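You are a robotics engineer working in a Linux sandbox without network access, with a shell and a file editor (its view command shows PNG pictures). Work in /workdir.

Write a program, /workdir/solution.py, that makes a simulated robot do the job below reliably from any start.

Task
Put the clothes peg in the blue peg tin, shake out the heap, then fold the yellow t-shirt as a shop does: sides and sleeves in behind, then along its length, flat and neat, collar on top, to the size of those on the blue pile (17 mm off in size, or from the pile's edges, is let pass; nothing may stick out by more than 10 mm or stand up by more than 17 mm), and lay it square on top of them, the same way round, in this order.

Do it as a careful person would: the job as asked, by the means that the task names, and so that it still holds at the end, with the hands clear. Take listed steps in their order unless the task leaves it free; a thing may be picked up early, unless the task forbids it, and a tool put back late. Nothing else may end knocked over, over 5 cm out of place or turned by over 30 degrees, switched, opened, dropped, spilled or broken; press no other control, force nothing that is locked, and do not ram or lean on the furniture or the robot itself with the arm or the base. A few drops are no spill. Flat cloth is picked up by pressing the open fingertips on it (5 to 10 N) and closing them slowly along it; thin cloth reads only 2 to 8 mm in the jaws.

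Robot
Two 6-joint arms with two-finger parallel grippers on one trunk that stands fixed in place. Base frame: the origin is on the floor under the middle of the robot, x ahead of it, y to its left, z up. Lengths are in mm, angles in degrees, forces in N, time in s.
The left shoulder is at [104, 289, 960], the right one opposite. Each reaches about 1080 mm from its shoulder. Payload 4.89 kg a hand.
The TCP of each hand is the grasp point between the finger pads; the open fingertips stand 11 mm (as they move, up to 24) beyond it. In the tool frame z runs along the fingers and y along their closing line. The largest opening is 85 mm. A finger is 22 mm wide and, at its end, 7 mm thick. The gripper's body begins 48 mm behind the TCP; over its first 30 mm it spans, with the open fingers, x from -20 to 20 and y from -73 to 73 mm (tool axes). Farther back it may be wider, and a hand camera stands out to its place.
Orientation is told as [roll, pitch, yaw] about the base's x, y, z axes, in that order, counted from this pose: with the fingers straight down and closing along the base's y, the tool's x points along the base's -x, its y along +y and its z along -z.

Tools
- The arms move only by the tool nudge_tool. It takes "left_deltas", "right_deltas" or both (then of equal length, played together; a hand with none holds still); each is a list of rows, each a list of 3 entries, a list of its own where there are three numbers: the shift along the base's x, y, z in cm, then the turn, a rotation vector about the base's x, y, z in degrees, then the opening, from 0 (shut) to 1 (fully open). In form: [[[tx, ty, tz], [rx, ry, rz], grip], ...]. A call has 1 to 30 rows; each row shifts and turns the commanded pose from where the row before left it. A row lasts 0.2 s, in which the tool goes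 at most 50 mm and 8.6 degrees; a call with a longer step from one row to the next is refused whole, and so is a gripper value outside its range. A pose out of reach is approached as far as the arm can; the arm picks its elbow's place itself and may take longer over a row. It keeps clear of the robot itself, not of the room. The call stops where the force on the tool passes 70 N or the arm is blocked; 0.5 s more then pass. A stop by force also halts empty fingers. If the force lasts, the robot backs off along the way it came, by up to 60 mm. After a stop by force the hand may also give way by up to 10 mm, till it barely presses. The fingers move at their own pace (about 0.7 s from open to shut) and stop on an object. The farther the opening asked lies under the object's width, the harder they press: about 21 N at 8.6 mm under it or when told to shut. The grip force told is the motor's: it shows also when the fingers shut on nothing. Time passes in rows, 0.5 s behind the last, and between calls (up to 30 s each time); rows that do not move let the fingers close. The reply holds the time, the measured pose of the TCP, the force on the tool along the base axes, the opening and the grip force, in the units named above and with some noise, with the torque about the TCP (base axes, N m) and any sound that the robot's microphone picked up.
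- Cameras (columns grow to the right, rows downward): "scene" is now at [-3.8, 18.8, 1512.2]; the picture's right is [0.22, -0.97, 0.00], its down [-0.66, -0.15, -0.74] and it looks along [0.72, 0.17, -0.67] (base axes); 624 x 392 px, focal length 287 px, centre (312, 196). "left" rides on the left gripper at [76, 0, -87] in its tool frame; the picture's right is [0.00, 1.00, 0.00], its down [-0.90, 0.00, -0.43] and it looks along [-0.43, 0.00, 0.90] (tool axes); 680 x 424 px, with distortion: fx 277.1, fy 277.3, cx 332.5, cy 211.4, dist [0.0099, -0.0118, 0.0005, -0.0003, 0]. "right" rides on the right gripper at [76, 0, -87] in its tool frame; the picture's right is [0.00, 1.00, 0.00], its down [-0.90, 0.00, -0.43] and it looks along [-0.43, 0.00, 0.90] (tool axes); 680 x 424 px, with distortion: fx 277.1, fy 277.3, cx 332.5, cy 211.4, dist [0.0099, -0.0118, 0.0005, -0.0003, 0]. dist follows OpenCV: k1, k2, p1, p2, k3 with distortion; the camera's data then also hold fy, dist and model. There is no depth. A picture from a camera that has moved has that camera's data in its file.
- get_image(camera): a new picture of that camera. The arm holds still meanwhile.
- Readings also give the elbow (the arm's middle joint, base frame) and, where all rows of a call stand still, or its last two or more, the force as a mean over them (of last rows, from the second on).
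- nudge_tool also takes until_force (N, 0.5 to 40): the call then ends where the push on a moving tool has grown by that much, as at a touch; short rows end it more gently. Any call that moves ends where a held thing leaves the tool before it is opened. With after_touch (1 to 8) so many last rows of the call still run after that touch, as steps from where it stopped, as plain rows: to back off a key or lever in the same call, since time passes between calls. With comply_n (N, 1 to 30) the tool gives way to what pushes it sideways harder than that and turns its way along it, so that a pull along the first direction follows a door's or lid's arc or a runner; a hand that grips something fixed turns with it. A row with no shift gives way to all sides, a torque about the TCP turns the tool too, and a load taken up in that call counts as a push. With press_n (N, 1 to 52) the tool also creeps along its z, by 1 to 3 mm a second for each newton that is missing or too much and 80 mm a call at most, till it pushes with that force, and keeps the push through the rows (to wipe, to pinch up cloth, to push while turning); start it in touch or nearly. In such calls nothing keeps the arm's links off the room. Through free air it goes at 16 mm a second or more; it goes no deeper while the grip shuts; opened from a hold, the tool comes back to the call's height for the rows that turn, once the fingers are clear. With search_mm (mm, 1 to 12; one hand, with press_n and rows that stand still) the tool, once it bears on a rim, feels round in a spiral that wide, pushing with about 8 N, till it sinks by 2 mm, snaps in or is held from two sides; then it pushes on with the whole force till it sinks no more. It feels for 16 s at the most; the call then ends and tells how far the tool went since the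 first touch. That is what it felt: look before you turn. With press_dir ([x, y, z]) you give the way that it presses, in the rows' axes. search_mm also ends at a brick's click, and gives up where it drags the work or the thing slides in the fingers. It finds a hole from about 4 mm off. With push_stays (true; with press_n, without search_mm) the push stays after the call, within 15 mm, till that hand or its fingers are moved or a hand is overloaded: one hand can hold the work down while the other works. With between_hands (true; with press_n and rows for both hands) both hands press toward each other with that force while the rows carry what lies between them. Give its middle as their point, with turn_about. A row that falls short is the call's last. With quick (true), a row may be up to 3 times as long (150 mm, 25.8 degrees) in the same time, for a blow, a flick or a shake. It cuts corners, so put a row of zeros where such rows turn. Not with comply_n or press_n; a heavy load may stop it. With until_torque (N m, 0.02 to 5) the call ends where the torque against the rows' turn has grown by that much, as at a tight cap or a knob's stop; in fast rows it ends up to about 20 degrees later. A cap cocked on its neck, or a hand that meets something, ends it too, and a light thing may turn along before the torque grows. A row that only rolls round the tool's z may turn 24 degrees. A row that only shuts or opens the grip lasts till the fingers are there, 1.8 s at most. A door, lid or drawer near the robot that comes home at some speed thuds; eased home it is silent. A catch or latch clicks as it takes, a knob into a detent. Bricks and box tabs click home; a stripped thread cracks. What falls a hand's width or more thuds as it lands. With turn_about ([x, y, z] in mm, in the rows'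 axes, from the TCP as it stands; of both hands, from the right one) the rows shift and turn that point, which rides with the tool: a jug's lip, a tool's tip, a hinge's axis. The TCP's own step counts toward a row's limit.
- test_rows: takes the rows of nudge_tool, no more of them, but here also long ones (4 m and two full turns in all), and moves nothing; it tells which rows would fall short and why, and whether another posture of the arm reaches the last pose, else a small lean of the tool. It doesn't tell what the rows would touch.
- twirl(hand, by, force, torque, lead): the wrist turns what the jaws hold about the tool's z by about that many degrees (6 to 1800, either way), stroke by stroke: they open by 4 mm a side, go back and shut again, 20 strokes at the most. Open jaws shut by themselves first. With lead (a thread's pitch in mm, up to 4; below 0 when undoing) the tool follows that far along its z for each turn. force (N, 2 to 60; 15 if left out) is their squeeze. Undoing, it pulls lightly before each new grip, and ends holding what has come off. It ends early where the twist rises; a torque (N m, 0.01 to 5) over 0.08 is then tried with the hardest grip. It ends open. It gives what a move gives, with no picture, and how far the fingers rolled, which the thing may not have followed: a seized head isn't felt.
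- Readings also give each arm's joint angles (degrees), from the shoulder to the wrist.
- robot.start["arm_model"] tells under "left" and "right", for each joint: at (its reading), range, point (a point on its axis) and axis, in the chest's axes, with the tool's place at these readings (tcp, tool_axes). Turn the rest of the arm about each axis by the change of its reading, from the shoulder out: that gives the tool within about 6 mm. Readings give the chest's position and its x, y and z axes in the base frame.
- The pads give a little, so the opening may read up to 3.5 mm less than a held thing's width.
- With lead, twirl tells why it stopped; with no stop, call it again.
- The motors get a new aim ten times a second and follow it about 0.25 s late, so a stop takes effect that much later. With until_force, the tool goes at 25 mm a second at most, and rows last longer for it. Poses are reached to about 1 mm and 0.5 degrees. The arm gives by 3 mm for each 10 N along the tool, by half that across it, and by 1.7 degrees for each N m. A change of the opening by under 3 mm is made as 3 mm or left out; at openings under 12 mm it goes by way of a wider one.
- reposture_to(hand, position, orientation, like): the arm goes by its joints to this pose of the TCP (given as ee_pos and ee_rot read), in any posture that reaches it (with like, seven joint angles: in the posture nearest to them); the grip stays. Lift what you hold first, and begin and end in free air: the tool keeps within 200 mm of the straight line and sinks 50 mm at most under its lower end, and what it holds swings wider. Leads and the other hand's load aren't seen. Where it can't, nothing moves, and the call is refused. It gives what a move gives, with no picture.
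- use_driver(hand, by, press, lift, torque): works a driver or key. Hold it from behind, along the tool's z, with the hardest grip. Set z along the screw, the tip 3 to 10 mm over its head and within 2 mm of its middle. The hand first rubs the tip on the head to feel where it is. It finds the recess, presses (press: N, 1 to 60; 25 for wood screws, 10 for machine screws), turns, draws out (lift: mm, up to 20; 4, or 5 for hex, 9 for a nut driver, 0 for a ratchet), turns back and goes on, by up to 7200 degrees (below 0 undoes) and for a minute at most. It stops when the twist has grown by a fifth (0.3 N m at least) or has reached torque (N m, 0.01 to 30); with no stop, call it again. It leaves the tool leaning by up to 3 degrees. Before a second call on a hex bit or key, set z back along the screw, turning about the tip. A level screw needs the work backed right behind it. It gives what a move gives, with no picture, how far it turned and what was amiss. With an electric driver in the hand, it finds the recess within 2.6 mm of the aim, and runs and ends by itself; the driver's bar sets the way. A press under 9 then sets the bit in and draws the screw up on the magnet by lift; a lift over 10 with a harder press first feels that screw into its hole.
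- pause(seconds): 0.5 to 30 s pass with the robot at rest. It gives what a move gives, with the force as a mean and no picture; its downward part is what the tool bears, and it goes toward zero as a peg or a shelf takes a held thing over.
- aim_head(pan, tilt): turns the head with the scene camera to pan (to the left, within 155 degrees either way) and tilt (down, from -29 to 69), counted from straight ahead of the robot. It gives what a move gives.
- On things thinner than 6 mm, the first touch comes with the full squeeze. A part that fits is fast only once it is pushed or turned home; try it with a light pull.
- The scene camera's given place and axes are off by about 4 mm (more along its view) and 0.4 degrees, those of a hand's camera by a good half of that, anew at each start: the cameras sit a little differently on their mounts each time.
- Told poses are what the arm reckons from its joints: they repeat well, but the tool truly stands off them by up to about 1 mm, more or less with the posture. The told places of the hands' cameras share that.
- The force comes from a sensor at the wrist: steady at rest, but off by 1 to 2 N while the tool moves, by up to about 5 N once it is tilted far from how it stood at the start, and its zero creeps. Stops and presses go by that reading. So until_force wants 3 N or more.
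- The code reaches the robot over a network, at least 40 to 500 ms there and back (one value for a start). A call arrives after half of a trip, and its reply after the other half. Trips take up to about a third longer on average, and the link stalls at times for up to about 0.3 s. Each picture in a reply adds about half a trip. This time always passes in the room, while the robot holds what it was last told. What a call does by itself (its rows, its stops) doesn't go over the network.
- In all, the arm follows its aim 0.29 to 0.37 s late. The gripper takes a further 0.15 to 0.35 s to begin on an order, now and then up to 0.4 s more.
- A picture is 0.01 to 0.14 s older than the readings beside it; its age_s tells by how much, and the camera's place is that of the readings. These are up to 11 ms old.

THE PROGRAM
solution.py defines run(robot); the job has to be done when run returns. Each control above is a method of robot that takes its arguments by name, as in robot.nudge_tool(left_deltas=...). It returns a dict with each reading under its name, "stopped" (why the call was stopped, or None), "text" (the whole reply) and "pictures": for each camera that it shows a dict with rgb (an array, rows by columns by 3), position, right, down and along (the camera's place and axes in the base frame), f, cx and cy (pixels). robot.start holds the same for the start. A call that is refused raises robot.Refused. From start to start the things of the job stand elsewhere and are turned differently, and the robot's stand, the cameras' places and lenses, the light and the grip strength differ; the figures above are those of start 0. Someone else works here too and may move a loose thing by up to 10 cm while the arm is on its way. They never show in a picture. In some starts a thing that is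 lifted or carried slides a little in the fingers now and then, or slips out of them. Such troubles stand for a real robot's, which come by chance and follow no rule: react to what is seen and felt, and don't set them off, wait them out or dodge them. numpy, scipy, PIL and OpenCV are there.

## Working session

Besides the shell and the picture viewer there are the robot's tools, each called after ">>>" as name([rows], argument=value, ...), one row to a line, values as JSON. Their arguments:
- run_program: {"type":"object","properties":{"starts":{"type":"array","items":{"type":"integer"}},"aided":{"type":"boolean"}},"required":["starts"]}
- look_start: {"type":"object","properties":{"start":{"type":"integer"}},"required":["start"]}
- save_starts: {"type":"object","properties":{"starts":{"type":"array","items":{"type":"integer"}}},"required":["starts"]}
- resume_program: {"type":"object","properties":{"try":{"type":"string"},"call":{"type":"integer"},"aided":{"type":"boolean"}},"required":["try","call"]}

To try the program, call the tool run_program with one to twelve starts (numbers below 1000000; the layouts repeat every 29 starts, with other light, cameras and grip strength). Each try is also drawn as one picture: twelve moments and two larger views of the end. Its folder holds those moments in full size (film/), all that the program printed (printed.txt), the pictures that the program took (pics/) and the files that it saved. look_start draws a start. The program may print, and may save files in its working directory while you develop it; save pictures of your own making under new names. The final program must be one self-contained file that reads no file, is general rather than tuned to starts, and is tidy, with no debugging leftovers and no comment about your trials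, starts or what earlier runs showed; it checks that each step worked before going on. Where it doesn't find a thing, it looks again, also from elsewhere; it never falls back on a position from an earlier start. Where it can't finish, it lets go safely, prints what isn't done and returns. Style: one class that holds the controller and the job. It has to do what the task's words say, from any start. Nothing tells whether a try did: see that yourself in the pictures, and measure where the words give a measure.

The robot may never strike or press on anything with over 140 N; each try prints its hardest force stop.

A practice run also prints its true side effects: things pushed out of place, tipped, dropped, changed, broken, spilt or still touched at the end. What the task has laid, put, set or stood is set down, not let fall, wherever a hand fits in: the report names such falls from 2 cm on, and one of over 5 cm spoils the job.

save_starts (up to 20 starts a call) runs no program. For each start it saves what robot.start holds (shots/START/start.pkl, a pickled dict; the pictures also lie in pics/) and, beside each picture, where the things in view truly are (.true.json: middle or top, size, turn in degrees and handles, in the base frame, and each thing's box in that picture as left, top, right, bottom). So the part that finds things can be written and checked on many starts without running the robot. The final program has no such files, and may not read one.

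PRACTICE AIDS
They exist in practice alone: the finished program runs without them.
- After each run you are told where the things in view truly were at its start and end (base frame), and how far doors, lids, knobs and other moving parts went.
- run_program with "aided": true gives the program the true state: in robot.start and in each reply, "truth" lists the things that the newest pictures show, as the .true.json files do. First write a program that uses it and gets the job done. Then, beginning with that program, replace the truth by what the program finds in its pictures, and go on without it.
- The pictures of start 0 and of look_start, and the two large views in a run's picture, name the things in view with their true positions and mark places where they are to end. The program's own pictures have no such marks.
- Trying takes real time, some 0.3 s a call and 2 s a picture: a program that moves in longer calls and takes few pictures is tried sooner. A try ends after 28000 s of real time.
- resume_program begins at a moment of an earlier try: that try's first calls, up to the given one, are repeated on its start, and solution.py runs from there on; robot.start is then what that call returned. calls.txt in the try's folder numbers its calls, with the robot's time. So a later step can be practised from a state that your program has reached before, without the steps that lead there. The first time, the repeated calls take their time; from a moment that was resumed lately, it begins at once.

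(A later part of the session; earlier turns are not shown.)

```bash
cd /workdir; cat dev/base.py dev/e5.py
```

```text
import re, time, json, pickle
import numpy as np, cv2
from scipy.spatial.transform import Rotation as Rot

R0 = np.diag([-1., 1., -1.])
HANDS = ('left', 'right')

def rpy(r, p, y):
    return Rot.from_euler('xyz', [r, p, y], degrees=True).as_matrix() @ R0

def frame(z, y):
    z = np.asarray(z, float); z = z / np.linalg.norm(z)
    y = np.asarray(y, float); y = y - z * (y @ z); y /= np.linalg.norm(y)
    return np.column_stack([np.cross(y, z), y, z])

class Base:
    def __init__(self, robot):
        self.robot = robot
        self.last = robot.start
        self.grip = {h: (1.0 if self.last[h + '_opening'] > 80 else 0.0 if self.last[h + '_grip_force'] > 2 else self.last[h + '_opening'] / 85) for h in HANDS}
        self.t0 = time.time()
        self.n = 0
        self.cmd = {h: (self.mpos(h), self.mrot(h)) for h in HANDS}
    def mpos(self, h): return np.array(self.last[h + '_ee_pos'], float)
    def mrot(self, h): return rpy(*self.last[h + '_ee_rot'])
    def pos(self, h): return self.cmd[h][0].copy()
    def rot(self, h): return self.cmd[h][1].copy()
    def log(self, tag=''):
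        l = self.last
        self.say(f"[{tag}] n={self.n} t={l['time_s']:.1f} real={time.time()-self.t0:.0f} stop={l['stopped']}", *[f"{h[0].upper()} {l[h+'_ee_pos']} {l[h+'_ee_rot']} F{l[h+'_wrist_force']} o={l[h+'_opening']} g={l[h+'_grip_force']}" for h in HANDS])
    def say(self, *a):
        with open('log.txt', 'a') as f: print(*a, file=f)
    def rows(self, rows, **kw):
        self.last = self.robot.nudge_tool(**{h + '_deltas': r for h, r in rows.items()}, **kw)
        self.n += 1
        note = ' | '.join(l for l in self.last['text'].split('\n') if not re.match(r'(time_s|left_|right_|chest|head|left joints|right joints)', l))
        if note: self.say('   NOTE', note[:300])
        self.short = bool(self.last['stopped']) or 'out of reach' in note
        for h, r in rows.items():
            self.grip[h] = r[-1][2]
            p, R = self.cmd[h]
            for d, rv, g in r:
                p = p + 10 * np.array(d); R = Rot.from_rotvec(rv, degrees=True).as_matrix() @ R
            if self.short or np.linalg.norm(p - self.mpos(h)) > 12: p, R = self.mpos(h), self.mrot(h)
            elif 'press_n' in kw: p = self.mpos(h) + R[:, 2] * 0.3 * kw['press_n']
            self.cmd[h] = (p, R)
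        return self.last
    def go(self, left=None, right=None, step=40., turn=8., **kw):
        """left/right: list of waypoints (pos, R or None, grip or None)"""
        ways = {h: w for h, w in (('left', left), ('right', right)) if w is not None}
        ways = {h: (w if isinstance(w, list) else [w]) for h, w in ways.items()}
        cur = {h: (self.pos(h), self.rot(h), self.grip[h]) for h in ways}
        rows = {h: [] for h in ways}
        for i in range(len(next(iter(ways.values())))):
            seg = {}; n = 1
            for h, w in ways.items():
                p, R, g = (list(w[i]) + [None, None])[:3]
                p = cur[h][0] if p is None else np.asarray(p, float)
                R = cur[h][1] if R is None else R
                g = cur[h][2] if g is None else g
                d = p - cur[h][0]; rv = Rot.from_matrix(R @ cur[h][1].T).as_rotvec(degrees=True)
                n = max(n, int(np.ceil(np.linalg.norm(d) / step)), int(np.ceil(np.linalg.norm(rv) / turn)))
                seg[h] = (d, rv, g); cur[h] = (p, R, g)
            for h, (d, rv, g) in seg.items():
                rows[h] += [[(d / n / 10).tolist(), (rv / n).tolist(), float(g)]] * n
        N = len(next(iter(rows.values())))
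        for i in range(0, N, 30):
            r = self.rows({h: v[i:i + 30] for h, v in rows.items()}, **kw)
            if self.short: break
        return self.last
    def still(self, n, grips, **kw):
        return self.rows({h: [[[0, 0, 0], [0, 0, 0], float(g if np.isscalar(g) else g[i])] for i in range(n)] for h, g in grips.items()}, **kw)
    def pic(self, cam):
        r = self.robot.get_image(camera=cam)
        self.lastpic = r; self.n += 1
        for t in r.get('truth', []) or []:
            if t['name'] == 'yellow t-shirt':
                self.shirt = t
        return r['pictures'][cam]
    def truth(self, tag=''):
        t = getattr(self, 'shirt', None)
        if t: self.say('  TRUTH', tag, {k: v for k, v in t.items() if k not in ('name', 'box', 'corners')})

def project(p, X):
    d = np.asarray(X, float) - p['position']
    z = np.maximum(d @ p['along'], 1e-3)
    x, y = (d @ p['right']) / z, (d @ p['down']) / z
    if 'dist' in p:
        k1, k2, p1, p2, k3 = p['dist']
        r2 = np.minimum(x * x + y * y, 2.5)
        s = 1 + r2 * (k1 + r2 * (k2 + r2 * k3))
        x, y = x * s + 2 * p1 * x * y + p2 * (r2 + 2 * x * x), y * s + p1 * (r2 + 2 * y * y) + 2 * p2 * x * y
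    return p['cx'] + p['f'] * x, p['cy'] + p.get('fy', p['f']) * y

def yellow(rgb):
    f = cv2.GaussianBlur(rgb, (0, 0), 0.7).astype(np.float32) + 1
    r, g, b = f[..., 0], f[..., 1], f[..., 2]
    y = (b < 0.5 * r) & (g > 0.58 * r) & (g < 0.97 * r) & (r > 25) & (b < 0.6 * g)
    green = (g > 1.25 * r) & (g > 1.15 * b) & (g > 18)
    return y, green

def shirt_mask(p):
    if 'mask' not in p:
        y, gr = yellow(p['rgb'])
        m = cv2.morphologyEx((y | gr).astype(np.uint8), cv2.MORPH_OPEN, np.ones((2, 2), np.uint8))
        m = cv2.morphologyEx(m, cv2.MORPH_CLOSE, np.ones((3, 3), np.uint8))
        n, lab, st, _ = cv2.connectedComponentsWithStats(m)
        area = np.bincount(lab[y], minlength=n); area[0] = 0
        p['mask'] = np.isin(lab, np.flatnonzero(area > max(40, 0.15 * area.max())))
    return p['mask']

def dark_mask(p):
    f = cv2.GaussianBlur(p['rgb'], (0, 0), 1.0).astype(np.float32) + 1
    m = (f.max(2) < 70) & (f[..., 2] > 0.65 * f[..., 0])
    if 'dist' in p: m[:225] = False
    else: m[:] = False
    return cv2.dilate(m.astype(np.uint8), np.ones((5, 5), np.uint8)) > 0

def hull(pics, lo, hi, s):
    G = np.stack(np.meshgrid(*[np.arange(a, b, s) for a, b in zip(lo, hi)], indexing='ij'), -1).reshape(-1, 3).astype(np.float32)
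    seen = np.zeros(len(G), int)
    for p in pics:
        m = shirt_mask(p); dk = dark_mask(p)
        u, v = project(p, G)
        u = np.round(u).astype(int); v = np.round(v).astype(int)
        ins = (u >= 0) & (u < m.shape[1]) & (v >= 0) & (v < m.shape[0])
        u = np.clip(u, 0, m.shape[1] - 1); v = np.clip(v, 0, m.shape[0] - 1)
        hit = ins & m[v, u]
        keep = hit | ~ins | dk[v, u]
        G, seen = G[keep], (seen + hit)[keep]
    return G[seen >= 2]

def slack(h, P, R):
    """mm of arm length to spare, and wrist-1 point"""
    sg = 1 if h == 'left' else -1
    B = np.array([60., 420 * sg, 960.])
    W = np.asarray(P, float) - 242 * R[:, 2] - B
    d = np.hypot(W[0], W[1])
    q = np.arctan2(W[1], W[0]) + sg * np.arcsin(min(1, 134 / d))
    a = np.array([-np.sin(q), np.cos(q), 0]); r = np.array([np.cos(q), np.sin(q), 0])
    e = np.cross(R[:, 2], a); ne = np.linalg.norm(e); e /= ne
    w1 = W - 100 * e
    return 817 - np.hypot(w1 @ r, w1[2]), w1 + B, ne

def ortho(p, z=742., x0=1100., y0=550., s=1.5, w=640, h=380):
    v, u = np.mgrid[:h, :w]
    X = np.stack([x0 - v * s, y0 - u * s, np.full((h, w), z)], -1)
    a, b = project(p, X)
    return cv2.remap(p['rgb'], a.astype(np.float32), b.astype(np.float32), cv2.INTER_CUBIC)

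SG = {'left': 1, 'right': -1}
OTHER = {'left': 'right', 'right': 'left'}
def unit(v): v = np.asarray(v, float); return v / np.linalg.norm(v)
def turn(axis, deg): return Rot.from_rotvec(unit(axis) * deg, degrees=True).as_matrix()
def wrap(a): return (a + 180) % 360 - 180
def tip_pose(P, yaw, tilt, z=740.):
    """TCP pose with the fingertips' lowest edge at P on height z; tilt>0 leans the hand toward its camera"""
    R = rpy(0, -tilt, yaw); t = np.radians(tilt)
    return np.array([P[0], P[1], z]) - 24 * R[:, 2] - 9 * np.sign(tilt) * min(1, abs(tilt) / 6) * R[:, 0], R
def pinch_pose(h, pts, yaw, need=22):
    for t in (0, 8, -8, 15, -15, 22, -22, 28, -28, 34, -34, -40):
        if all(slack(h, *tip_pose(P, yaw, t, P[2] if len(P) > 2 else 740.))[0] > need for P in pts): return t
    return None
HX, HY = 780., 80.
def side(h, pitch=-80, yaw=45): return rpy(0, pitch, -yaw * SG[h])
def wait_pose(h, z=980): return ([HX - 220, HY + 230 * SG[h], z], side(h))
def quick(b, hs, seq):
    b.rows({h: [[[d[0], d[1] * SG[h], d[2]], [0, 0, 0], 0] for d in seq] for h in hs}, quick=True)
def shake(b, hs, n=2, a=9): quick(b, hs, [[0, 0, a], [0, 0, -a]] * n + [[0, 0, 0]])
def swing(b, hs): quick(b, hs, [[7, 0, 0], [-7, 0, 0], [-7, 0, 0], [7, 0, 0], [7, 0, 0], [-7, 0, 0], [-7, 0, 0], [7, 0, 0], [0, 0, 0], [0, 0, 0]])
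def snap(b, hs): quick(b, hs, [[0, -5, 10], [0, 0, 0], [0, 5, -14], [0, -5, 14], [0, 0, 0], [0, 5, -14], [0, 0, 4], [0, 0, 0], [0, 0, 0]])
def lowest(b, pics, top):
    V = hull(pics, (HX - 140, HY - 140, 800), (HX + 170, HY + 140, top), 6.)
    z0 = np.sort(V[:, 2])[2]
    low = V[V[:, 2] < z0 + 8]
    c = low[np.argmin(np.linalg.norm(low - np.median(low, 0), axis=1))]
    near = V[(V[:, 2] < z0 + 20) & (np.linalg.norm(V[:, :2] - c[:2], axis=1) < 25)]
    return np.array([*near[:, :2].mean(0), z0], float)
def take_lowest(b, h):
    o = OTHER[h]
    R = side(h); z = R[:, 2]
    s = b.pic('scene'); p1 = b.pic(h); b.truth('hang')
    tip = lowest(b, [s, p1], b.pos(o)[2]); b.say('tip1', tip)
    tip[2] = max(tip[2], 915)
    b.go(**{h: (tip + [0, 0, 10] - 110 * z, R, 1.0)}, step=48); b.log('pre')
    s = b.pic('scene'); p2 = b.pic(h); b.truth('pre')
    tip = lowest(b, [s, p2], b.pos(o)[2]); b.say('tip2', tip)
    if tip[2] < 900: raise RuntimeError('dropped')
    t = tip + [0, 0, 14] + 0 * z
    b.go(**{h: [(t - 70 * z, None, .6), (t,), (None, None, 0.0)]}, step=35); b.log('took')
    return b.last[h + '_opening'] > 0.8
def look(b, tag):
    b.go(left=[(b.pos('left') + [0, 0, 60], None, b.grip['left']), ([790, 300, 1080], rpy(0, -2, 0), 1.)], right=[(b.pos('right') + [0, 0, 60], None, b.grip['right']), ([760, -60, 1080], rpy(0, -6, 0), 1.)], step=48)
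    ps = [b.pic(h) for h in HANDS]; b.truth(tag)
    cv2.imwrite(f'top_{b.n:03d}_{tag}.png', np.hstack([ortho(p) for p in ps])[..., ::-1])
    return ps
def pinch(b, P, yaws, mode, op=0.4):
    T = {h: tip_pose(P[h], yaws[h], pinch_pose(h, [P[h], [*P[h], 820]], yaws[h]) or 0) for h in P}
    b.go(**{h: [(T[h][0] + [0, 0, 70], T[h][1], op), (T[h][0] + [0, 0, 12],), (T[h][0] + [0, 0, 5],), (T[h][0],)] for h in P}, step=48); b.log('down')
    if mode: b.still(2, {h: [op, 0.0] for h in P}, press_n=7)
    else: b.still(1, {h: 0. for h in P})
    b.log(f'pinch{mode}')
def taut(b, extra, tag):
    f0 = {h: np.array(b.last[h + '_wrist_force']) for h in HANDS}
    for k in range(extra // 12):
        b.go(**{h: (b.pos(h) + [0, 6 * SG[h], 0],) for h in HANDS})
        t = np.mean([-(b.last[h + '_wrist_force'][1] - f0[h][1]) * SG[h] for h in HANDS])
        b.say('  taut', tag, round(b.pos('left')[1] - b.pos('right')[1]), round(t, 1), b.last['left_opening'], b.last['right_opening'])
        if t > 1.5: break
def relay(b, pts, w, H, perp, mode, tag):
    mid = np.array(b.shirt['centre'], float)
    pts = pts[np.argsort(-pts[:, 1] + 0.0 * pts[:, 0])]
    P = {h: q[:2] + 26 * unit(mid[:2] - q[:2]) for h, q in zip(HANDS, pts)}
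    d = P['left'] - P['right']; ang = np.degrees(np.arctan2(-d[0], d[1]))
    yaws = {h: ang - 90 * SG[h] * perp for h in HANDS}
    if any(pinch_pose(h, [P[h]], yaws[h]) is None for h in HANDS): b.say('unreachable', P); return
    pinch(b, P, yaws, mode)
    Rh = {h: turn([0, 1, 0], -44) @ rpy(0, 0, -90 * SG[h] * perp) for h in HANDS}
    Y = 130
    b.go(**{h: [(b.pos(h) + [0, 0, 70],), ([820, Y + SG[h] * w, 790 + H], Rh[h])] for h in HANDS}, step=48); b.log('lifted')
    b.pic('scene'); taut(b, 36, tag)
    snap(b, HANDS)
    b.pic('scene'); b.truth('shaken')
    w = (b.pos('left')[1] - b.pos('right')[1]) / 2 - 4
    b.go(**{h: [([890, Y + SG[h] * w, 765 + H],), ([700, Y + SG[h] * w, 800], rpy(0, 0, -90 * SG[h] * perp)), ([640, Y + SG[h] * w, 772],), (None, None, 0.5)] for h in HANDS}, step=35); b.log('laid')
    look(b, tag)
def run(robot):
    b = Base(robot)
    variant = int(abs(b.pos('left')[0]) * 10) % 4
    b.say('variant', variant)
    b.go(left=([810, 50, 920], rpy(0, 0, -30)), right=wait_pose('right'), step=48)
    robot.aim_head(pan=5, tilt=28); b.n += 1
    b.go(left=[([810, 50, 825],), (None, None, 0.0)]); b.log('grab')
    b.go(left=[([800, 50, 1000],), ([HX, HY, 1300], side('left'))], step=48); b.log('lift')
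    hold = 'left'
    for k in range(3):
        h = OTHER[hold]
        if not take_lowest(b, h):
            b.go(**{h: (*wait_pose(h), 1.0)}, step=48); continue
        L = np.linalg.norm(b.pos('left') - b.pos('right')); b.say('L', L)
        if L > 385 and k > 0 or k == 2: break
        b.go(**{hold: (None, None, 1.0)})
        b.go(**{hold: [(wait_pose(hold)[0][:2] + [b.pos(hold)[2]],), wait_pose(hold)], h: [(b.pos(h) + [0, 0, 150],), ([HX, HY, 1390], side(h))]}, step=48); b.log('swap')
        hold = h
        shake(b, [h]); b.log('shake')
    pl, pr = b.pos('left'), b.pos('right')
    w = L / 2; m = (pl[2] + pr[2]) / 2; up = 1 if hold == 'right' else -1
    def arc(a): return np.array([0, w * np.sin(np.radians(a)), -up * w * np.cos(np.radians(a))])
    C = lambda a: np.array([HX + 40 * a / 90, HY + 70 * a / 90, m + (1100 - m) * a / 90])
    b.go(left=[(C(a) + arc(a), side('left', -80 + 35 * a / 90)) for a in (30, 60, 90)], right=[(C(a) - arc(a), side('right', -80 + 35 * a / 90)) for a in (30, 60, 90)], step=48); b.log('spread')
    b.pic('scene'); b.truth('spread')
    taut(b, 60, 'diag'); b.pic('scene')
    b.go(**{h: (b.pos(h) - [0, 10 * SG[h], 0],) for h in HANDS})
    for f in ((swing, snap) if variant % 2 else (snap, swing)):
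        f(b, HANDS); b.pic('scene'); b.truth(f.__name__)
    w = (b.pos('left')[1] - b.pos('right')[1]) / 2
    b.go(**{h: [([870, 150 + SG[h] * w, 1000],), ([660, 150 + SG[h] * w, 785],), (None, None, 0.6)] for h in HANDS}, step=35); b.log('laid')
    look(b, 'diag')
    c = np.array(b.shirt['own_corners'], float)
    ends = sorted(np.argsort(c[:, 0])[:2]); far = int(np.argmax(c[:, 0]))
    end = max(ends, key=lambda i: abs(c[i, 1] - c[far, 1]))
    kind = sorted((far, end)); b.say('pair', kind)
    w, H = (175, 330) if kind == [2, 3] else (110, 370) if kind == [0, 1] else (110, 400)
    relay(b, c[kind], w, H, variant // 2, variant % 2, 'one')
    if b.shirt['lies_open'] < 0.9:
        c = np.array(b.shirt['own_corners'], float)
        kind = [0, 1] if kind != [0, 1] else [2, 3]; b.say('pair', kind)
        w, H = (175, 330) if kind == [2, 3] else (110, 370)
        relay(b, c[kind], w, H, variant // 2, variant % 2, 'two')
```

```bash
cd /workdir; cat dev/p1.py dev/util.py dev/sheet.py
```

```text
exec(open('dev/base.py').read()); exec(open('dev/util.py').read())
X0, Y0, MM, NX, NY = 540., -620., 2., 320, 640
GX, GY = np.meshgrid(X0 + MM * np.arange(NX), Y0 + MM * np.arange(NY), indexing='ij')
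HALF = [(0, 15), (28, 11), (52, 0), (62, 9), (137, 43), (252, 116), (197, 200), (163, 185), (163, 448)]
OUTLINE = np.array(HALF + [(-u, v) for u, v in HALF[:0:-1]], float)
def finger_free(p, a, b):
    x, y = np.abs((a - p['cx']) / p['f']), (b - p['cy']) / p['f']
    return ~(((y > 0.12) & (x > 0.30) & (x < 0.56 + 1.45 * np.maximum(y - 0.2, 0))) | (y > 0.56))
def top(pics, z=743.):
    num = np.zeros((NX, NY), np.float32); den = num.copy(); gr = num.copy()
    for p in pics:
        a, b = (q.astype(np.float32) for q in project(p, np.stack([GX, GY, np.full_like(GX, z)], -1)))
        ok = (a > 1) & (a < p['rgb'].shape[1] - 2) & (b > 1) & (b < p['rgb'].shape[0] - 2) & finger_free(p, a, b)
        num += ok * cv2.remap(shirt_mask(p).astype(np.float32), a, b, cv2.INTER_LINEAR); den += ok
    return num / np.maximum(den, 1) > 0.55, den > 0
def place(pose, uv):
    c, s = np.cos(pose[2]), np.sin(pose[2]); uv = np.asarray(uv, float)
    return np.stack([pose[0] - uv[..., 0] * s - uv[..., 1] * c, pose[1] + uv[..., 0] * c - uv[..., 1] * s], -1)
def sample(img, P):
    i = np.clip((P[..., 0] - X0) / MM, 0, NX - 1); j = np.clip((P[..., 1] - Y0) / MM, 0, NY - 1)
    return cv2.remap(img.astype(np.float32), j.astype(np.float32).reshape(1, -1), i.astype(np.float32).reshape(1, -1), cv2.INTER_LINEAR).reshape(i.shape)
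def rim(poly, step=6.):
    P, N = [], []
    for a, b in zip(poly, np.roll(poly, -1, 0)):
        n = max(1, int(round(np.linalg.norm(b - a) / step))); t = (np.arange(n) + .5) / n
        P.append(a + t[:, None] * (b - a)); d = unit(b - a); N.append(np.tile([d[1], -d[0]], (n, 1)))
    return np.concatenate(P), np.concatenate(N)
def sdf(m):
    m = m.astype(np.uint8)
    return MM * (cv2.distanceTransform(1 - m, cv2.DIST_L2, 5) - cv2.distanceTransform(m, cv2.DIST_L2, 5)) - MM * (.5 - m)
def fit(m, P, N, W, inner):
    D = sdf(m)
    i, j = np.nonzero(m[::2, ::2])
    small = cv2.resize(m.astype(np.float32), None, fx=.5, fy=.5, interpolation=cv2.INTER_AREA)[i.min():i.max() + 1, j.min():j.max() + 1]
    small = np.pad(small, 15); org = np.array([X0 + 1 + 4 * (i.min() - 15), Y0 + 1 + 4 * (j.min() - 15)])
    pts = np.concatenate([P - 6 * N, P + 6 * N, P + 14 * N, inner]); w = np.concatenate([W / W.sum(), -.5 * W / W.sum(), -.5 * W / W.sum(), np.full(len(inner), .5 / len(inner))])
    mid = P.mean(0); cands = []
    for a in np.radians(np.arange(0, 360, 4)):
        q = np.round(place((0, 0, a), pts - mid) / 4).astype(int); r = np.abs(q).max()
        K = np.zeros((2 * r + 1, 2 * r + 1), np.float32); np.add.at(K, (q[:, 0] + r, q[:, 1] + r), w)
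        S = cv2.filter2D(small, -1, K, borderType=cv2.BORDER_CONSTANT)
        k = np.unravel_index(S.argmax(), S.shape)
        cands.append((S[k], np.array([*(org + 4 * np.array(k) - place((0, 0, a), mid)), a])))
    cands.sort(key=lambda c: -c[0]); best = []
    for _, pose in cands[:8]:
        for sc in (8, 8, 6, 4, 4, 3):
            Q = place(pose, P); n = place((0, 0, pose[2]), N); d = sample(D, Q)
            c = Q.mean(0); J = np.column_stack([n, (Q - c)[:, 0] * n[:, 1] - (Q - c)[:, 1] * n[:, 0]])
            k = W / (1 + (d / sc) ** 2) ** 2
            s = np.linalg.solve(J.T @ (k[:, None] * J) + np.diag([.3, .3, 3e3]), -J.T @ (k * d))
            o = pose[:2] - c; pose = np.array([*(pose[:2] + s[:2] + s[2] * np.array([-o[1], o[0]])), pose[2] + s[2]])
        d = sample(D, place(pose, P))
        score = W @ np.exp(-(d / 4.5) ** 2) / W.sum() * sample(m, place(pose, inner)).mean()
        best.append((score, pose))
    best.sort(key=lambda c: -c[0])
    return best[0]
P, N = rim(OUTLINE)
k = (P[:, 1] < 100)
CP, CN = P[k], N[k]; CW = np.where(np.abs(CP[:, 0]) < 75, 2.5, np.where(np.abs(CP[:, 0]) < 150, 1, .5))
CI = np.array([(u, v) for u in range(-120, 121, 20) for v in (55, 75)], float)
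if __name__ == '__main__':
    ims = []
    for d in sorted(glob.glob('runs/006_*')) + sorted(glob.glob('runs/008_*')):
        fs = sorted(glob.glob(d + '/pics/*.png'))[3:]
        pairs = [(a, b) for a, b in zip(fs, fs[1:]) if 'left' in a and 'right' in b]
        for pr in pairs[:1] if '006' in d else pairs[:2]:
            ps = [load(f) for f in pr]; t = time.time()
            m, ok = top(ps); sc, pose = fit(m, CP, CN, CW, CI); t = time.time() - t
            a, b = (q.astype(np.float32) for q in project(ps[0], np.stack([GX, GY, np.full_like(GX, 743)], -1)))
            im = cv2.remap(ps[0]['rgb'], a, b, cv2.INTER_LINEAR); im[~m] //= 2
            Q = (place(pose, OUTLINE) - [X0, Y0]) / MM
            cv2.polylines(im, [np.round(Q[:, ::-1]).astype(np.int32)], True, (255, 0, 255) if sc > .62 else (0, 0, 255), 1)
            ims.append(label(im[20:230, 260:540][::-1, ::-1], f'{d[7:]} {sc:.2f}'))
    print(t); save(grid(ims, 7))
import json, glob, numpy as np, cv2
from PIL import Image
def load(f):
    p = {k: (np.array(v) if isinstance(v, list) else v) for k, v in json.load(open(f[:-4] + '.json')).items()}
    p['rgb'] = np.array(Image.open(f).convert('RGB')); p['file'] = f
    return p
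def save(a, f='dev/v.png'): Image.fromarray(np.ascontiguousarray(a)).save(f)
def grid(ims, cols):
    h = max(i.shape[0] for i in ims); w = max(i.shape[1] for i in ims)
    S = np.zeros((h * ((len(ims) + cols - 1) // cols), w * cols, 3), np.uint8)
    for k, i in enumerate(ims): S[h * (k // cols):h * (k // cols) + i.shape[0], w * (k % cols):w * (k % cols) + i.shape[1]] = i
    return S
def label(a, t):
    a = np.ascontiguousarray(a); cv2.putText(a, str(t), (3, 14), cv2.FONT_HERSHEY_SIMPLEX, 0.5, (0, 0, 0), 3); cv2.putText(a, str(t), (3, 14), cv2.FONT_HERSHEY_SIMPLEX, 0.5, (0, 255, 255), 1); return a
import sys
from PIL import Image, ImageDraw
out=sys.argv[1]; cols=int(sys.argv[2]); sc=float(sys.argv[3]); fs=sys.argv[4:]
ims=[Image.open(f).convert('RGB') for f in fs]
w=int(max(i.width for i in ims)*sc); h=int(max(i.height for i in ims)*sc)
S=Image.new('RGB',(w*cols,h*((len(ims)+cols-1)//cols)))
for k,(i,f) in enumerate(zip(ims,fs)):
    i=i.resize((int(i.width*sc),int(i.height*sc)),Image.LANCZOS); ImageDraw.Draw(i).text((3,3),'/'.join(f.split('/')[-3:]).replace('/pics','').replace('runs/',''),fill=(0,255,255))
    S.paste(i,(w*(k%cols),h*(k//cols)))
S.save(out)
```

View /workdir/start0/pics/000_scene.png

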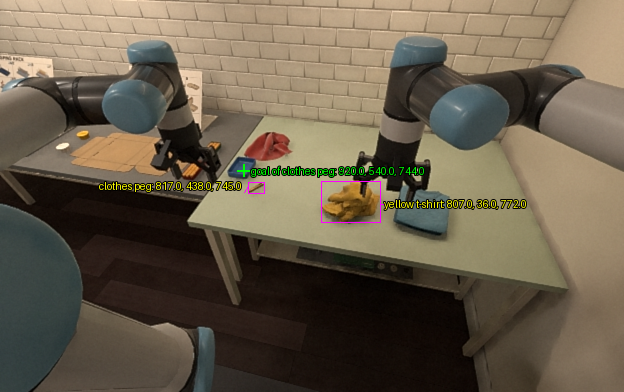

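```bash
cd /workdir; python dev/p1.py; ls runs/008_start1 runs/008_start1/pics runs/008_start1/film; cat runs/008_start1/log.txt | cut -c1-260
```

```text
0.18642282485961914
runs/008_start1:
calls.txt
film
film.png
log.txt
pics
printed.txt
solution.py
top_036_diag.png
top_049_one.png
top_062_two.png

runs/008_start1/film:
00_0s.png
01_14s.png
02_30s.png
03_35s.png
04_45s.png
05_51s.png
06_66s.png
07_79s.png
08_85s.png
09_99s.png
10_109s.png
11_117s.png

runs/008_start1/pics:
000_left.json
000_left.png
000_right.json
000_right.png
000_scene.json
000_scene.png
006_scene.json
006_scene.png
007_right.json
007_right.png
009_scene.json
009_scene.png
010_right.json
010_right.png
017_scene.json
017_scene.png
018_left.json
018_left.png
020_scene.json
020_scene.png
021_left.json
021_left.png
025_scene.json
025_scene.png
032_scene.json
032_scene.png
035_scene.json
035_scene.png
037_scene.json
037_scene.png
041_left.json
041_left.png
042_right.json
042_right.png
047_scene.json
047_scene.png
053_scene.json
053_scene.png
057_left.json
057_left.png
058_right.json
058_right.png
063_scene.json
063_scene.png
069_scene.json
069_scene.png
073_left.json
073_left.png
074_right.json
074_right.png
variant 1
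[grab] n=3 t=9.6 real=95 stop=None L [810.5, 50.1, 824.8] [-0.1, -0.1, -30.2] F[0.3, 0.4, 0.8] o=5.3 g=33.3 R [559.5, -150.0, 980.2] [-0.7, -79.9, 45.6] F[-0.9, 1.0, 2.2] o=85.1 g=0.2
[lift] n=4 t=13.6 real=199 stop=None L [780.0, 80.4, 1299.7] [-0.5, -79.8, -44.3] F[1.9, 2.0, 0.3] o=4.8 g=31.8 R [559.7, -149.8, 980.1] [-0.7, -79.9, 45.6] F[-1.2, 1.2, 1.9] o=85.1 g=0.1
  TRUTH hang {'centre': [803.0, 53.0, 1186.0], 'top_z': 1335.0, 'own_corners': [[769.0, 4.0, 1152.0], [821.0, 19.0, 1201.0], [824.0, -12.0, 1081.0], [742.0, 54.0, 1025.0]], 'lies_open': 0.12, 'neck': [821.0, 74.0, 1058.0]}
tip1 [ 753.95916748   54.81632614 1028.        ]
[pre] n=7 t=16.0 real=250 stop=None L [780.1, 80.7, 1299.4] [-0.6, -79.8, -44.1] F[2.5, 2.1, 0.7] o=4.8 g=32.1 R [677.4, -21.5, 1057.8] [-0.5, -79.8, 45.5] F[-0.3, 0.6, 1.8] o=85.1 g=0.1
  TRUTH pre {'centre': [804.0, 54.0, 1186.0], 'top_z': 1336.0, 'own_corners': [[772.0, 2.0, 1152.0], [823.0, 20.0, 1201.0], [832.0, -5.0, 1080.0], [741.0, 51.0, 1025.0]], 'lies_open': 0.13, 'neck': [824.0, 77.0, 1059.0]}
tip2 [ 758.23809814   66.47618866 1028.        ]
[took] n=10 t=23.8 real=374 stop=None L [780.1, 80.4, 1299.4] [-0.6, -79.8, -44.2] F[2.3, 2.1, 1.0] o=4.8 g=32.2 R [757.6, 67.4, 1041.9] [0.2, -79.9, 44.8] F[-0.6, 0.5, 1.9] o=2.5 g=10.4
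L 259.2691147158406
[swap] n=12 t=29.7 real=499 stop=None L [560.2, 309.9, 980.3] [0.5, -80.2, -45.5] F[2.3, 2.5, 1.5] o=85.1 g=0.1 R [780.0, 80.5, 1390.3] [0.2, -79.7, 44.7] F[-0.6, 0.8, 1.0] o=2.5 g=10.8
[shake] n=13 t=31.6 real=530 stop=None L [560.2, 310.0, 979.9] [-0.2, -80.1, -44.9] F[1.6, 2.6, 1.8] o=85.1 g=0.0 R [779.5, 80.8, 1390.3] [0.1, -79.9, 44.9] F[-1.0, 1.1, 1.7] o=2.5 g=11.2
  TRUTH hang {'centre': [800.0, 105.0, 1184.0], 'top_z': 1417.0, 'own_corners': [[764.0, 92.0, 1114.0], [838.0, 70.0, 960.0], [763.0, 138.0, 993.0], [765.0, 70.0, 1368.0]], 'lies_open': 0.11, 'neck': [773.0, 62.0, 1210.0]}
tip1 [849.17108154  72.63157654 968.        ]
[pre] n=16 t=34.4 real=571 stop=None L [772.4, 149.3, 997.6] [-0.5, -80.1, -44.8] F[1.1, 3.0, 1.4] o=85.1 g=0.0 R [780.0, 80.3, 1390.4] [0.2, -79.8, 44.8] F[-0.8, 1.1, 1.4] o=2.5 g=11.0
  TRUTH pre {'centre': [801.0, 105.0, 1185.0], 'top_z': 1417.0, 'own_corners': [[766.0, 94.0, 1114.0], [836.0, 69.0, 961.0], [768.0, 141.0, 994.0], [765.0, 70.0, 1368.0]], 'lies_open': 0.11, 'neck': [772.0, 64.0, 1210.0]}
tip2 [843.91174316  72.30882263 968.        ]
[took] n=19 t=42.2 real=689 stop=None L [844.2, 72.8, 981.8] [-0.8, -80.0, -44.3] F[1.7, 3.0, 1.1] o=3.1 g=8.1 R [779.9, 80.6, 1390.3] [0.2, -79.8, 44.8] F[-0.6, 1.6, 0.9] o=2.5 g=10.8
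L 413.047049527747
[spread] n=20 t=45.0 real=746 stop=None L [819.5, 357.0, 1100.2] [-0.4, -45.0, -44.8] F[1.2, 1.1, -0.4] o=3.1 g=7.9 R [819.4, -55.6, 1099.4] [0.0, -45.1, 44.9] F[-0.8, 0.5, 1.0] o=2.5 g=11.0
  TRUTH spread {'centre': [832.0, 154.0, 1020.0], 'top_z': 1131.0, 'own_corners': [[844.0, 143.0, 867.0], [842.0, 347.0, 1072.0], [801.0, 333.0, 954.0], [798.0, -72.0, 1091.0]], 'lies_open': 0.22, 'neck': [831.0, 88.0, 935.0]}
  taut diag 425 0.1 3.1 2.5
  taut diag 437 0.0 3.1 2.5
  taut diag 449 0.3 3.1 2.5
  taut diag 461 0.2 3.1 2.8
  taut diag 473 0.3 2.8 2.8
  TRUTH swing {'centre': [832.0, 135.0, 991.0], 'top_z': 1132.0, 'own_corners': [[864.0, 146.0, 878.0], [841.0, 368.0, 1068.0], [820.0, 254.0, 815.0], [799.0, -93.0, 1092.0]], 'lies_open': 0.2, 'neck': [856.0, 19.0, 903.0]}
  TRUTH snap {'centre': [832.0, 136.0, 991.0], 'top_z': 1132.0, 'own_corners': [[867.0, 145.0, 876.0], [842.0, 369.0, 1068.0], [835.0, 259.0, 814.0], [799.0, -92.0, 1092.0]], 'lies_open': 0.19, 'neck': [840.0, 17.0, 902.0]}
[laid] n=33 t=62.7 real=1053 stop=None L [660.2, 376.8, 785.6] [0.1, -45.2, -44.8] F[1.5, 1.9, 0.7] o=50.7 g=0.0 R [659.7, -76.1, 785.3] [0.4, -44.9, 44.6] F[-0.5, 0.0, 0.5] o=50.4 g=0.1
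  TRUTH diag {'centre': [763.0, 134.0, 748.0], 'top_z': 769.0, 'own_corners': [[881.0, 144.0, 763.0], [691.0, 384.0, 743.0], [856.0, 257.0, 745.0], [635.0, -96.0, 741.0]], 'lies_open': 0.56, 'neck': [870.0, 15.0, 745.0]}
pair [0, np.int64(1)]
[down] n=37 t=69.5 real=1095 stop=None L [699.1, 358.9, 766.4] [-0.2, 0.0, 35.8] F[-0.1, 0.5, 4.0] o=33.6 g=0.1 R [854.3, 143.1, 770.1] [0.0, -22.3, 35.7] F[-0.2, -0.1, 6.7] o=33.9 g=0.4
[pinch1] n=38 t=75.5 real=1215 stop=None L [700.4, 358.8, 767.0] [-0.3, -0.1, 35.7] F[1.8, -1.7, 6.5] o=6.4 g=3.7 R [853.4, 144.3, 770.6] [0.4, -22.4, 35.7] F[-3.0, 3.2, 8.0] o=5.3 g=7.7
[lifted] n=39 t=78.5 real=1273 stop=None L [818.9, 239.7, 1158.4] [-0.3, -44.2, 0.6] F[1.0, 1.4, 0.9] o=3.1 g=34.1 R [819.9, 17.6, 1157.7] [0.4, -44.0, -0.1] F[-1.0, 0.1, 0.3] o=3.9 g=4.6
  taut one 232 0.8 3.1 3.9
  taut one 244 0.2 3.1 3.9
  taut one 256 1.2 3.1 4.5
  TRUTH shaken {'centre': [815.0, 128.0, 938.0], 'top_z': 1160.0, 'own_corners': [[848.0, -1.0, 1148.0], [850.0, 261.0, 1140.0], [771.0, 270.0, 821.0], [829.0, -60.0, 799.0]], 'lies_open': 0.15, 'neck': [813.0, 132.0, 742.0]}
[laid] n=46 t=90.3 real=1392 stop=None L [639.7, 254.2, 770.5] [0.1, -0.1, 0.2] F[0.8, 0.1, 0.5] o=43.1 g=0.0 R [639.8, 3.6, 769.6] [0.1, -0.1, 0.0] F[0.1, -0.1, -0.1] o=42.0 g=0.1
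  TRUTH one {'centre': [778.0, 129.0, 749.0], 'top_z': 778.0, 'own_corners': [[661.0, -3.0, 748.0], [659.0, 266.0, 748.0], [842.0, 285.0, 746.0], [919.0, -28.0, 749.0]], 'lies_open': 0.59, 'neck': [815.0, 128.0, 744.0]}
pair [2, 3]
[down] n=50 t=96.8 real=1417 stop=None L [832.1, 260.4, 766.7] [-0.1, -0.4, 14.3] F[-0.9, 0.4, 8.8] o=34.4 g=0.9 R [903.8, -10.1, 767.4] [-0.1, -15.1, 14.5] F[-1.1, 0.2, 7.1] o=33.9 g=0.5
[pinch1] n=51 t=99.4 real=1452 stop=None L [831.8, 260.7, 767.8] [0.1, -0.2, 14.4] F[1.0, 1.0, 7.4] o=4.5 g=33.8 R [904.1, -10.5, 768.3] [-0.2, -15.0, 14.5] F[-0.8, -1.1, 7.1] o=2.5 g=33.6
[lifted] n=52 t=102.1 real=1486 stop=None L [819.2, 305.3, 1118.1] [-0.1, -44.0, 0.2] F[0.7, 1.5, 0.7] o=3.9 g=34.0 R [818.9, -44.7, 1117.5] [0.2, -43.8, 0.1] F[-0.9, 0.8, 0.4] o=2.5 g=34.1
  taut two 362 0.1 3.9 2.5
  taut two 374 1.0 3.9 2.5
  taut two 386 1.9 3.9 2.8
  TRUTH shaken {'centre': [823.0, 174.0, 1013.0], 'top_z': 1130.0, 'own_corners': [[776.0, 60.0, 813.0], [811.0, 342.0, 834.0], [851.0, 323.0, 1101.0], [843.0, -67.0, 1094.0]], 'lies_open': 0.19, 'neck': [857.0, 170.0, 1008.0]}
[laid] n=59 t=113.5 real=1587 stop=None L [638.5, 319.3, 771.0] [0.2, 0.0, -0.1] F[0.8, -0.1, 0.3] o=42.8 g=0.0 R [638.7, -58.4, 770.2] [0.2, -0.1, 0.0] F[0.1, -0.2, 0.0] o=42.3 g=0.1
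  TRUTH two {'centre': [693.0, 174.0, 750.0], 'top_z': 772.0, 'own_corners': [[865.0, 59.0, 742.0], [823.0, 327.0, 742.0], [662.0, 340.0, 748.0], [621.0, -72.0, 753.0]], 'lies_open': 0.57, 'neck': [741.0, 157.0, 751.0]}
```

View /workdir/dev/v.png

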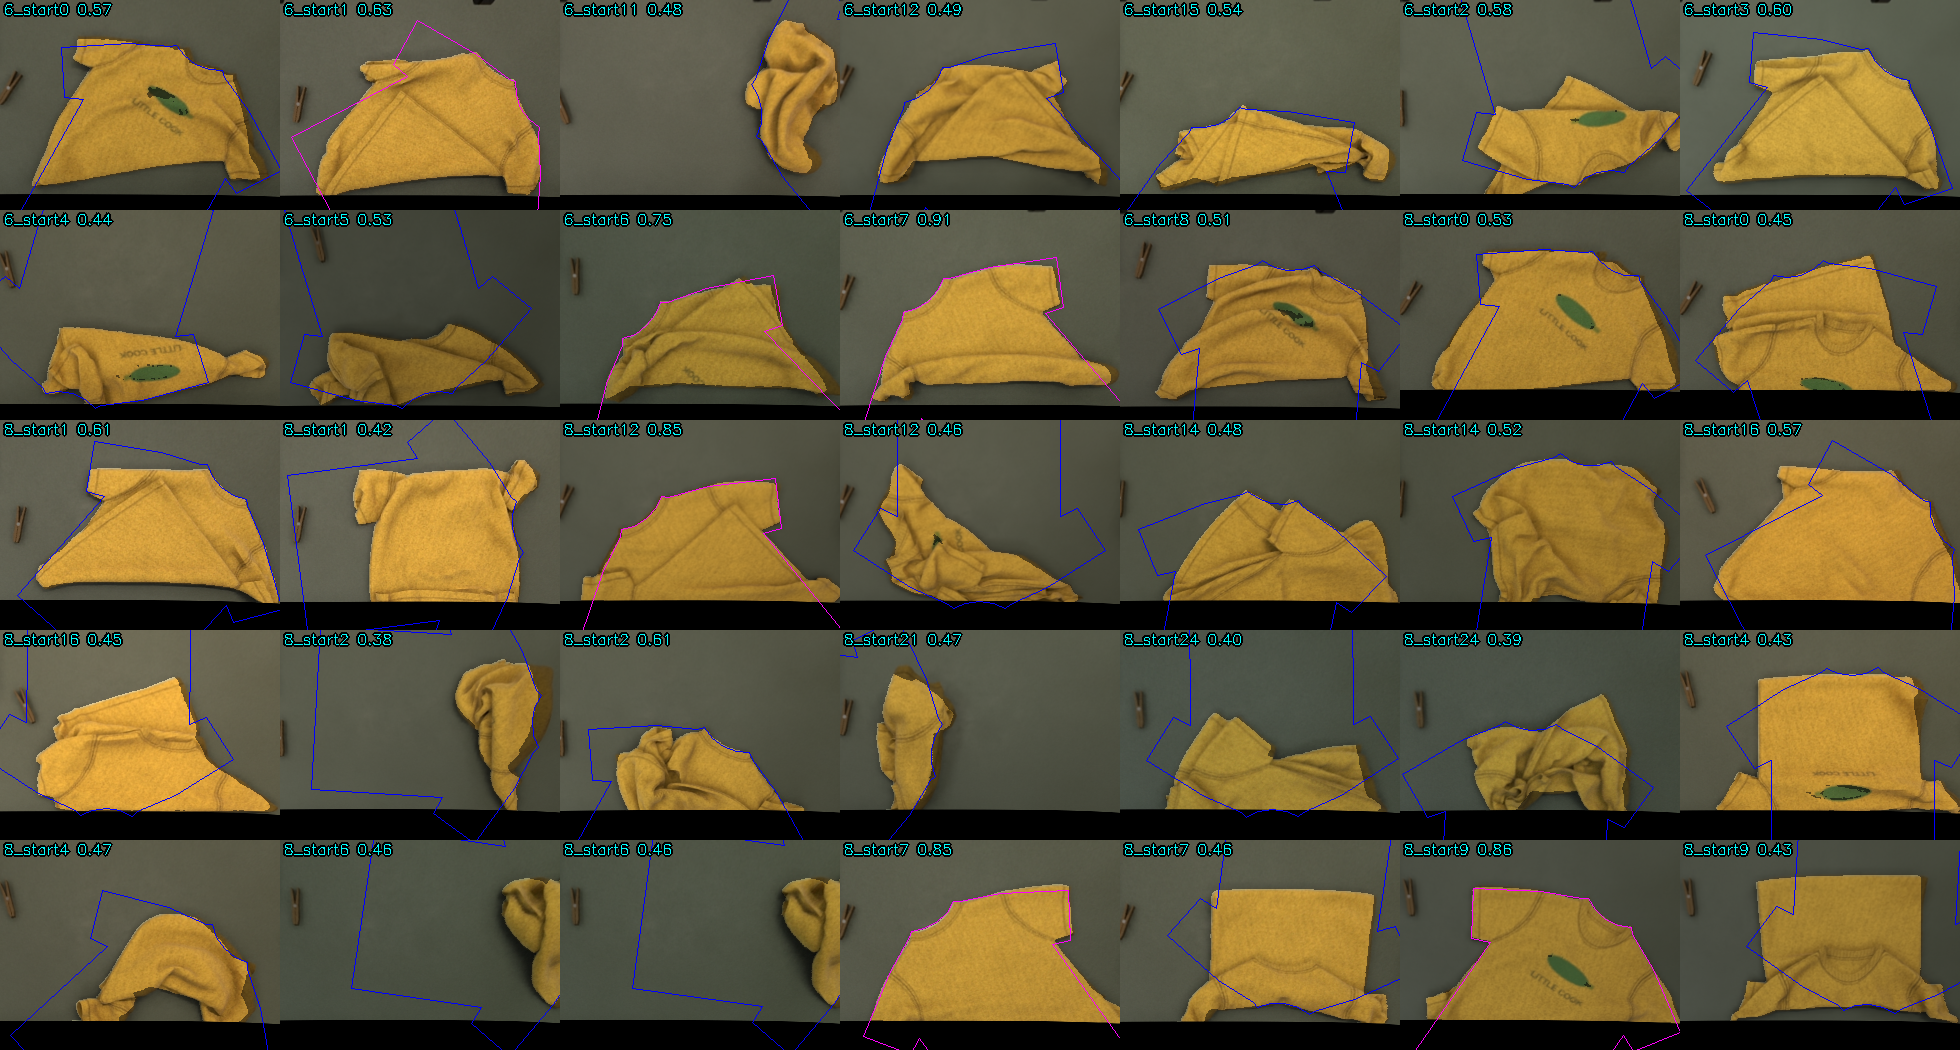

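```bash
cd /workdir; grep -o 'n=[0-9]* t=[0-9.]* real=[0-9]*' runs/007_start0/log.txt | tail -3; grep -o 'n=[0-9]* t=[0-9.]* real=[0-9]*' runs/004_start0/printed.txt | tail -3; cat runs/008_start1/calls.txt | cut -c1-150 | head -40
cp solution.py dev/last_e5.py
cat > solution.py <<'E'
import time
def run(robot):
    t=time.time()
    robot.pause(seconds=1)
    robot.get_image(camera='scene')
    print('wall', round(t%10000,1), round(time.time()%10000,1))
E
```

```text
n=8 t=17.3 real=23
n=9 t=19.1 real=26
n=10 t=21.1 real=28
1 3.4 s nudge_tool
2 4.7 s aim_head
3 9.6 s nudge_tool
4 13.6 s nudge_tool
5 13.8 s get_image
6 14.2 s get_image
7 16.0 s nudge_tool
8 16.2 s get_image
9 16.5 s get_image
10 23.8 s nudge_tool
11 26.0 s nudge_tool
12 29.7 s nudge_tool
13 31.6 s nudge_tool
14 31.9 s get_image
15 32.2 s get_image
16 34.4 s nudge_tool
17 34.6 s get_image
18 35.0 s get_image
19 42.2 s nudge_tool
20 45.0 s nudge_tool
21 45.2 s get_image
22 46.5 s nudge_tool
23 47.5 s nudge_tool
24 48.6 s nudge_tool
25 49.6 s nudge_tool
26 50.7 s nudge_tool
27 50.9 s get_image
28 52.1 s nudge_tool
29 54.9 s nudge_tool
30 55.1 s get_image
31 57.9 s nudge_tool
32 58.1 s get_image
33 62.7 s nudge_tool
34 65.5 s nudge_tool
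35 65.9 s get_image
36 66.3 s get_image
37 69.5 s nudge_tool
38 75.5 s nudge_tool
39 78.5 s nudge_tool
40 78.8 s get_image
```

>>> run_program(starts=[0], aided=true)

```text
start 0: the program ran to its end; ended at 2 s after 2 calls; force stops 0; side effects: none; picture: runs/009_start0/film.png
truly, at the start (base frame, mm): clothes peg middle [817.0, 438.0, 745.0], turned -122.0 degrees; peg tin top [920.0, 540.0, 744.0], turned -90.0 degrees; yellow t-shirt middle [807.0, 36.0, 772.0], its own corners (two of the hem, then the upper outer ends) [[886.0, 40.0, 741.0], [814.0, 31.0, 741.0], [758.0, 134.0, 741.0], [862.0, -41.0, 741.0]], the middle of its top edge [723.0, 58.0, 745.0], 21% lying open
truly, at the end (base frame, mm): clothes peg middle [817.0, 438.0, 745.0], turned -122.0 degrees; peg tin top [920.0, 540.0, 744.0], turned -90.0 degrees; yellow t-shirt middle [807.0, 36.0, 772.0], its own corners (two of the hem, then the upper outer ends) [[886.0, 40.0, 741.0], [814.0, 31.0, 741.0], [758.0, 134.0, 741.0], [862.0, -41.0, 741.0]], the middle of its top edge [723.0, 58.0, 745.0], 21% lying open
wall 2159.0 2162.3
```

>>> run_program(starts=[1], aided=true)

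```text
start 1: the program ran to its end; ended at 2 s after 2 calls; force stops 0; side effects: none; picture: runs/010_start1/film.png
truly, at the start (base frame, mm): clothes peg middle [792.0, 417.0, 745.0], turned -99.0 degrees; peg tin top [920.0, 540.0, 744.0], turned -90.0 degrees; yellow t-shirt middle [813.0, 54.0, 772.0], its own corners (two of the hem, then the upper outer ends) [[734.0, 50.0, 741.0], [806.0, 59.0, 741.0], [862.0, -44.0, 741.0], [758.0, 131.0, 741.0]], the middle of its top edge [897.0, 32.0, 745.0], 20% lying open
truly, at the end (base frame, mm): clothes peg middle [792.0, 417.0, 745.0], turned -99.0 degrees; peg tin top [920.0, 540.0, 744.0], turned -90.0 degrees; yellow t-shirt middle [813.0, 54.0, 772.0], its own corners (two of the hem, then the upper outer ends) [[734.0, 50.0, 741.0], [806.0, 59.0, 741.0], [862.0, -44.0, 741.0], [758.0, 131.0, 741.0]], the middle of its top edge [897.0, 32.0, 745.0], 20% lying open
wall 2193.3 2195.2
```

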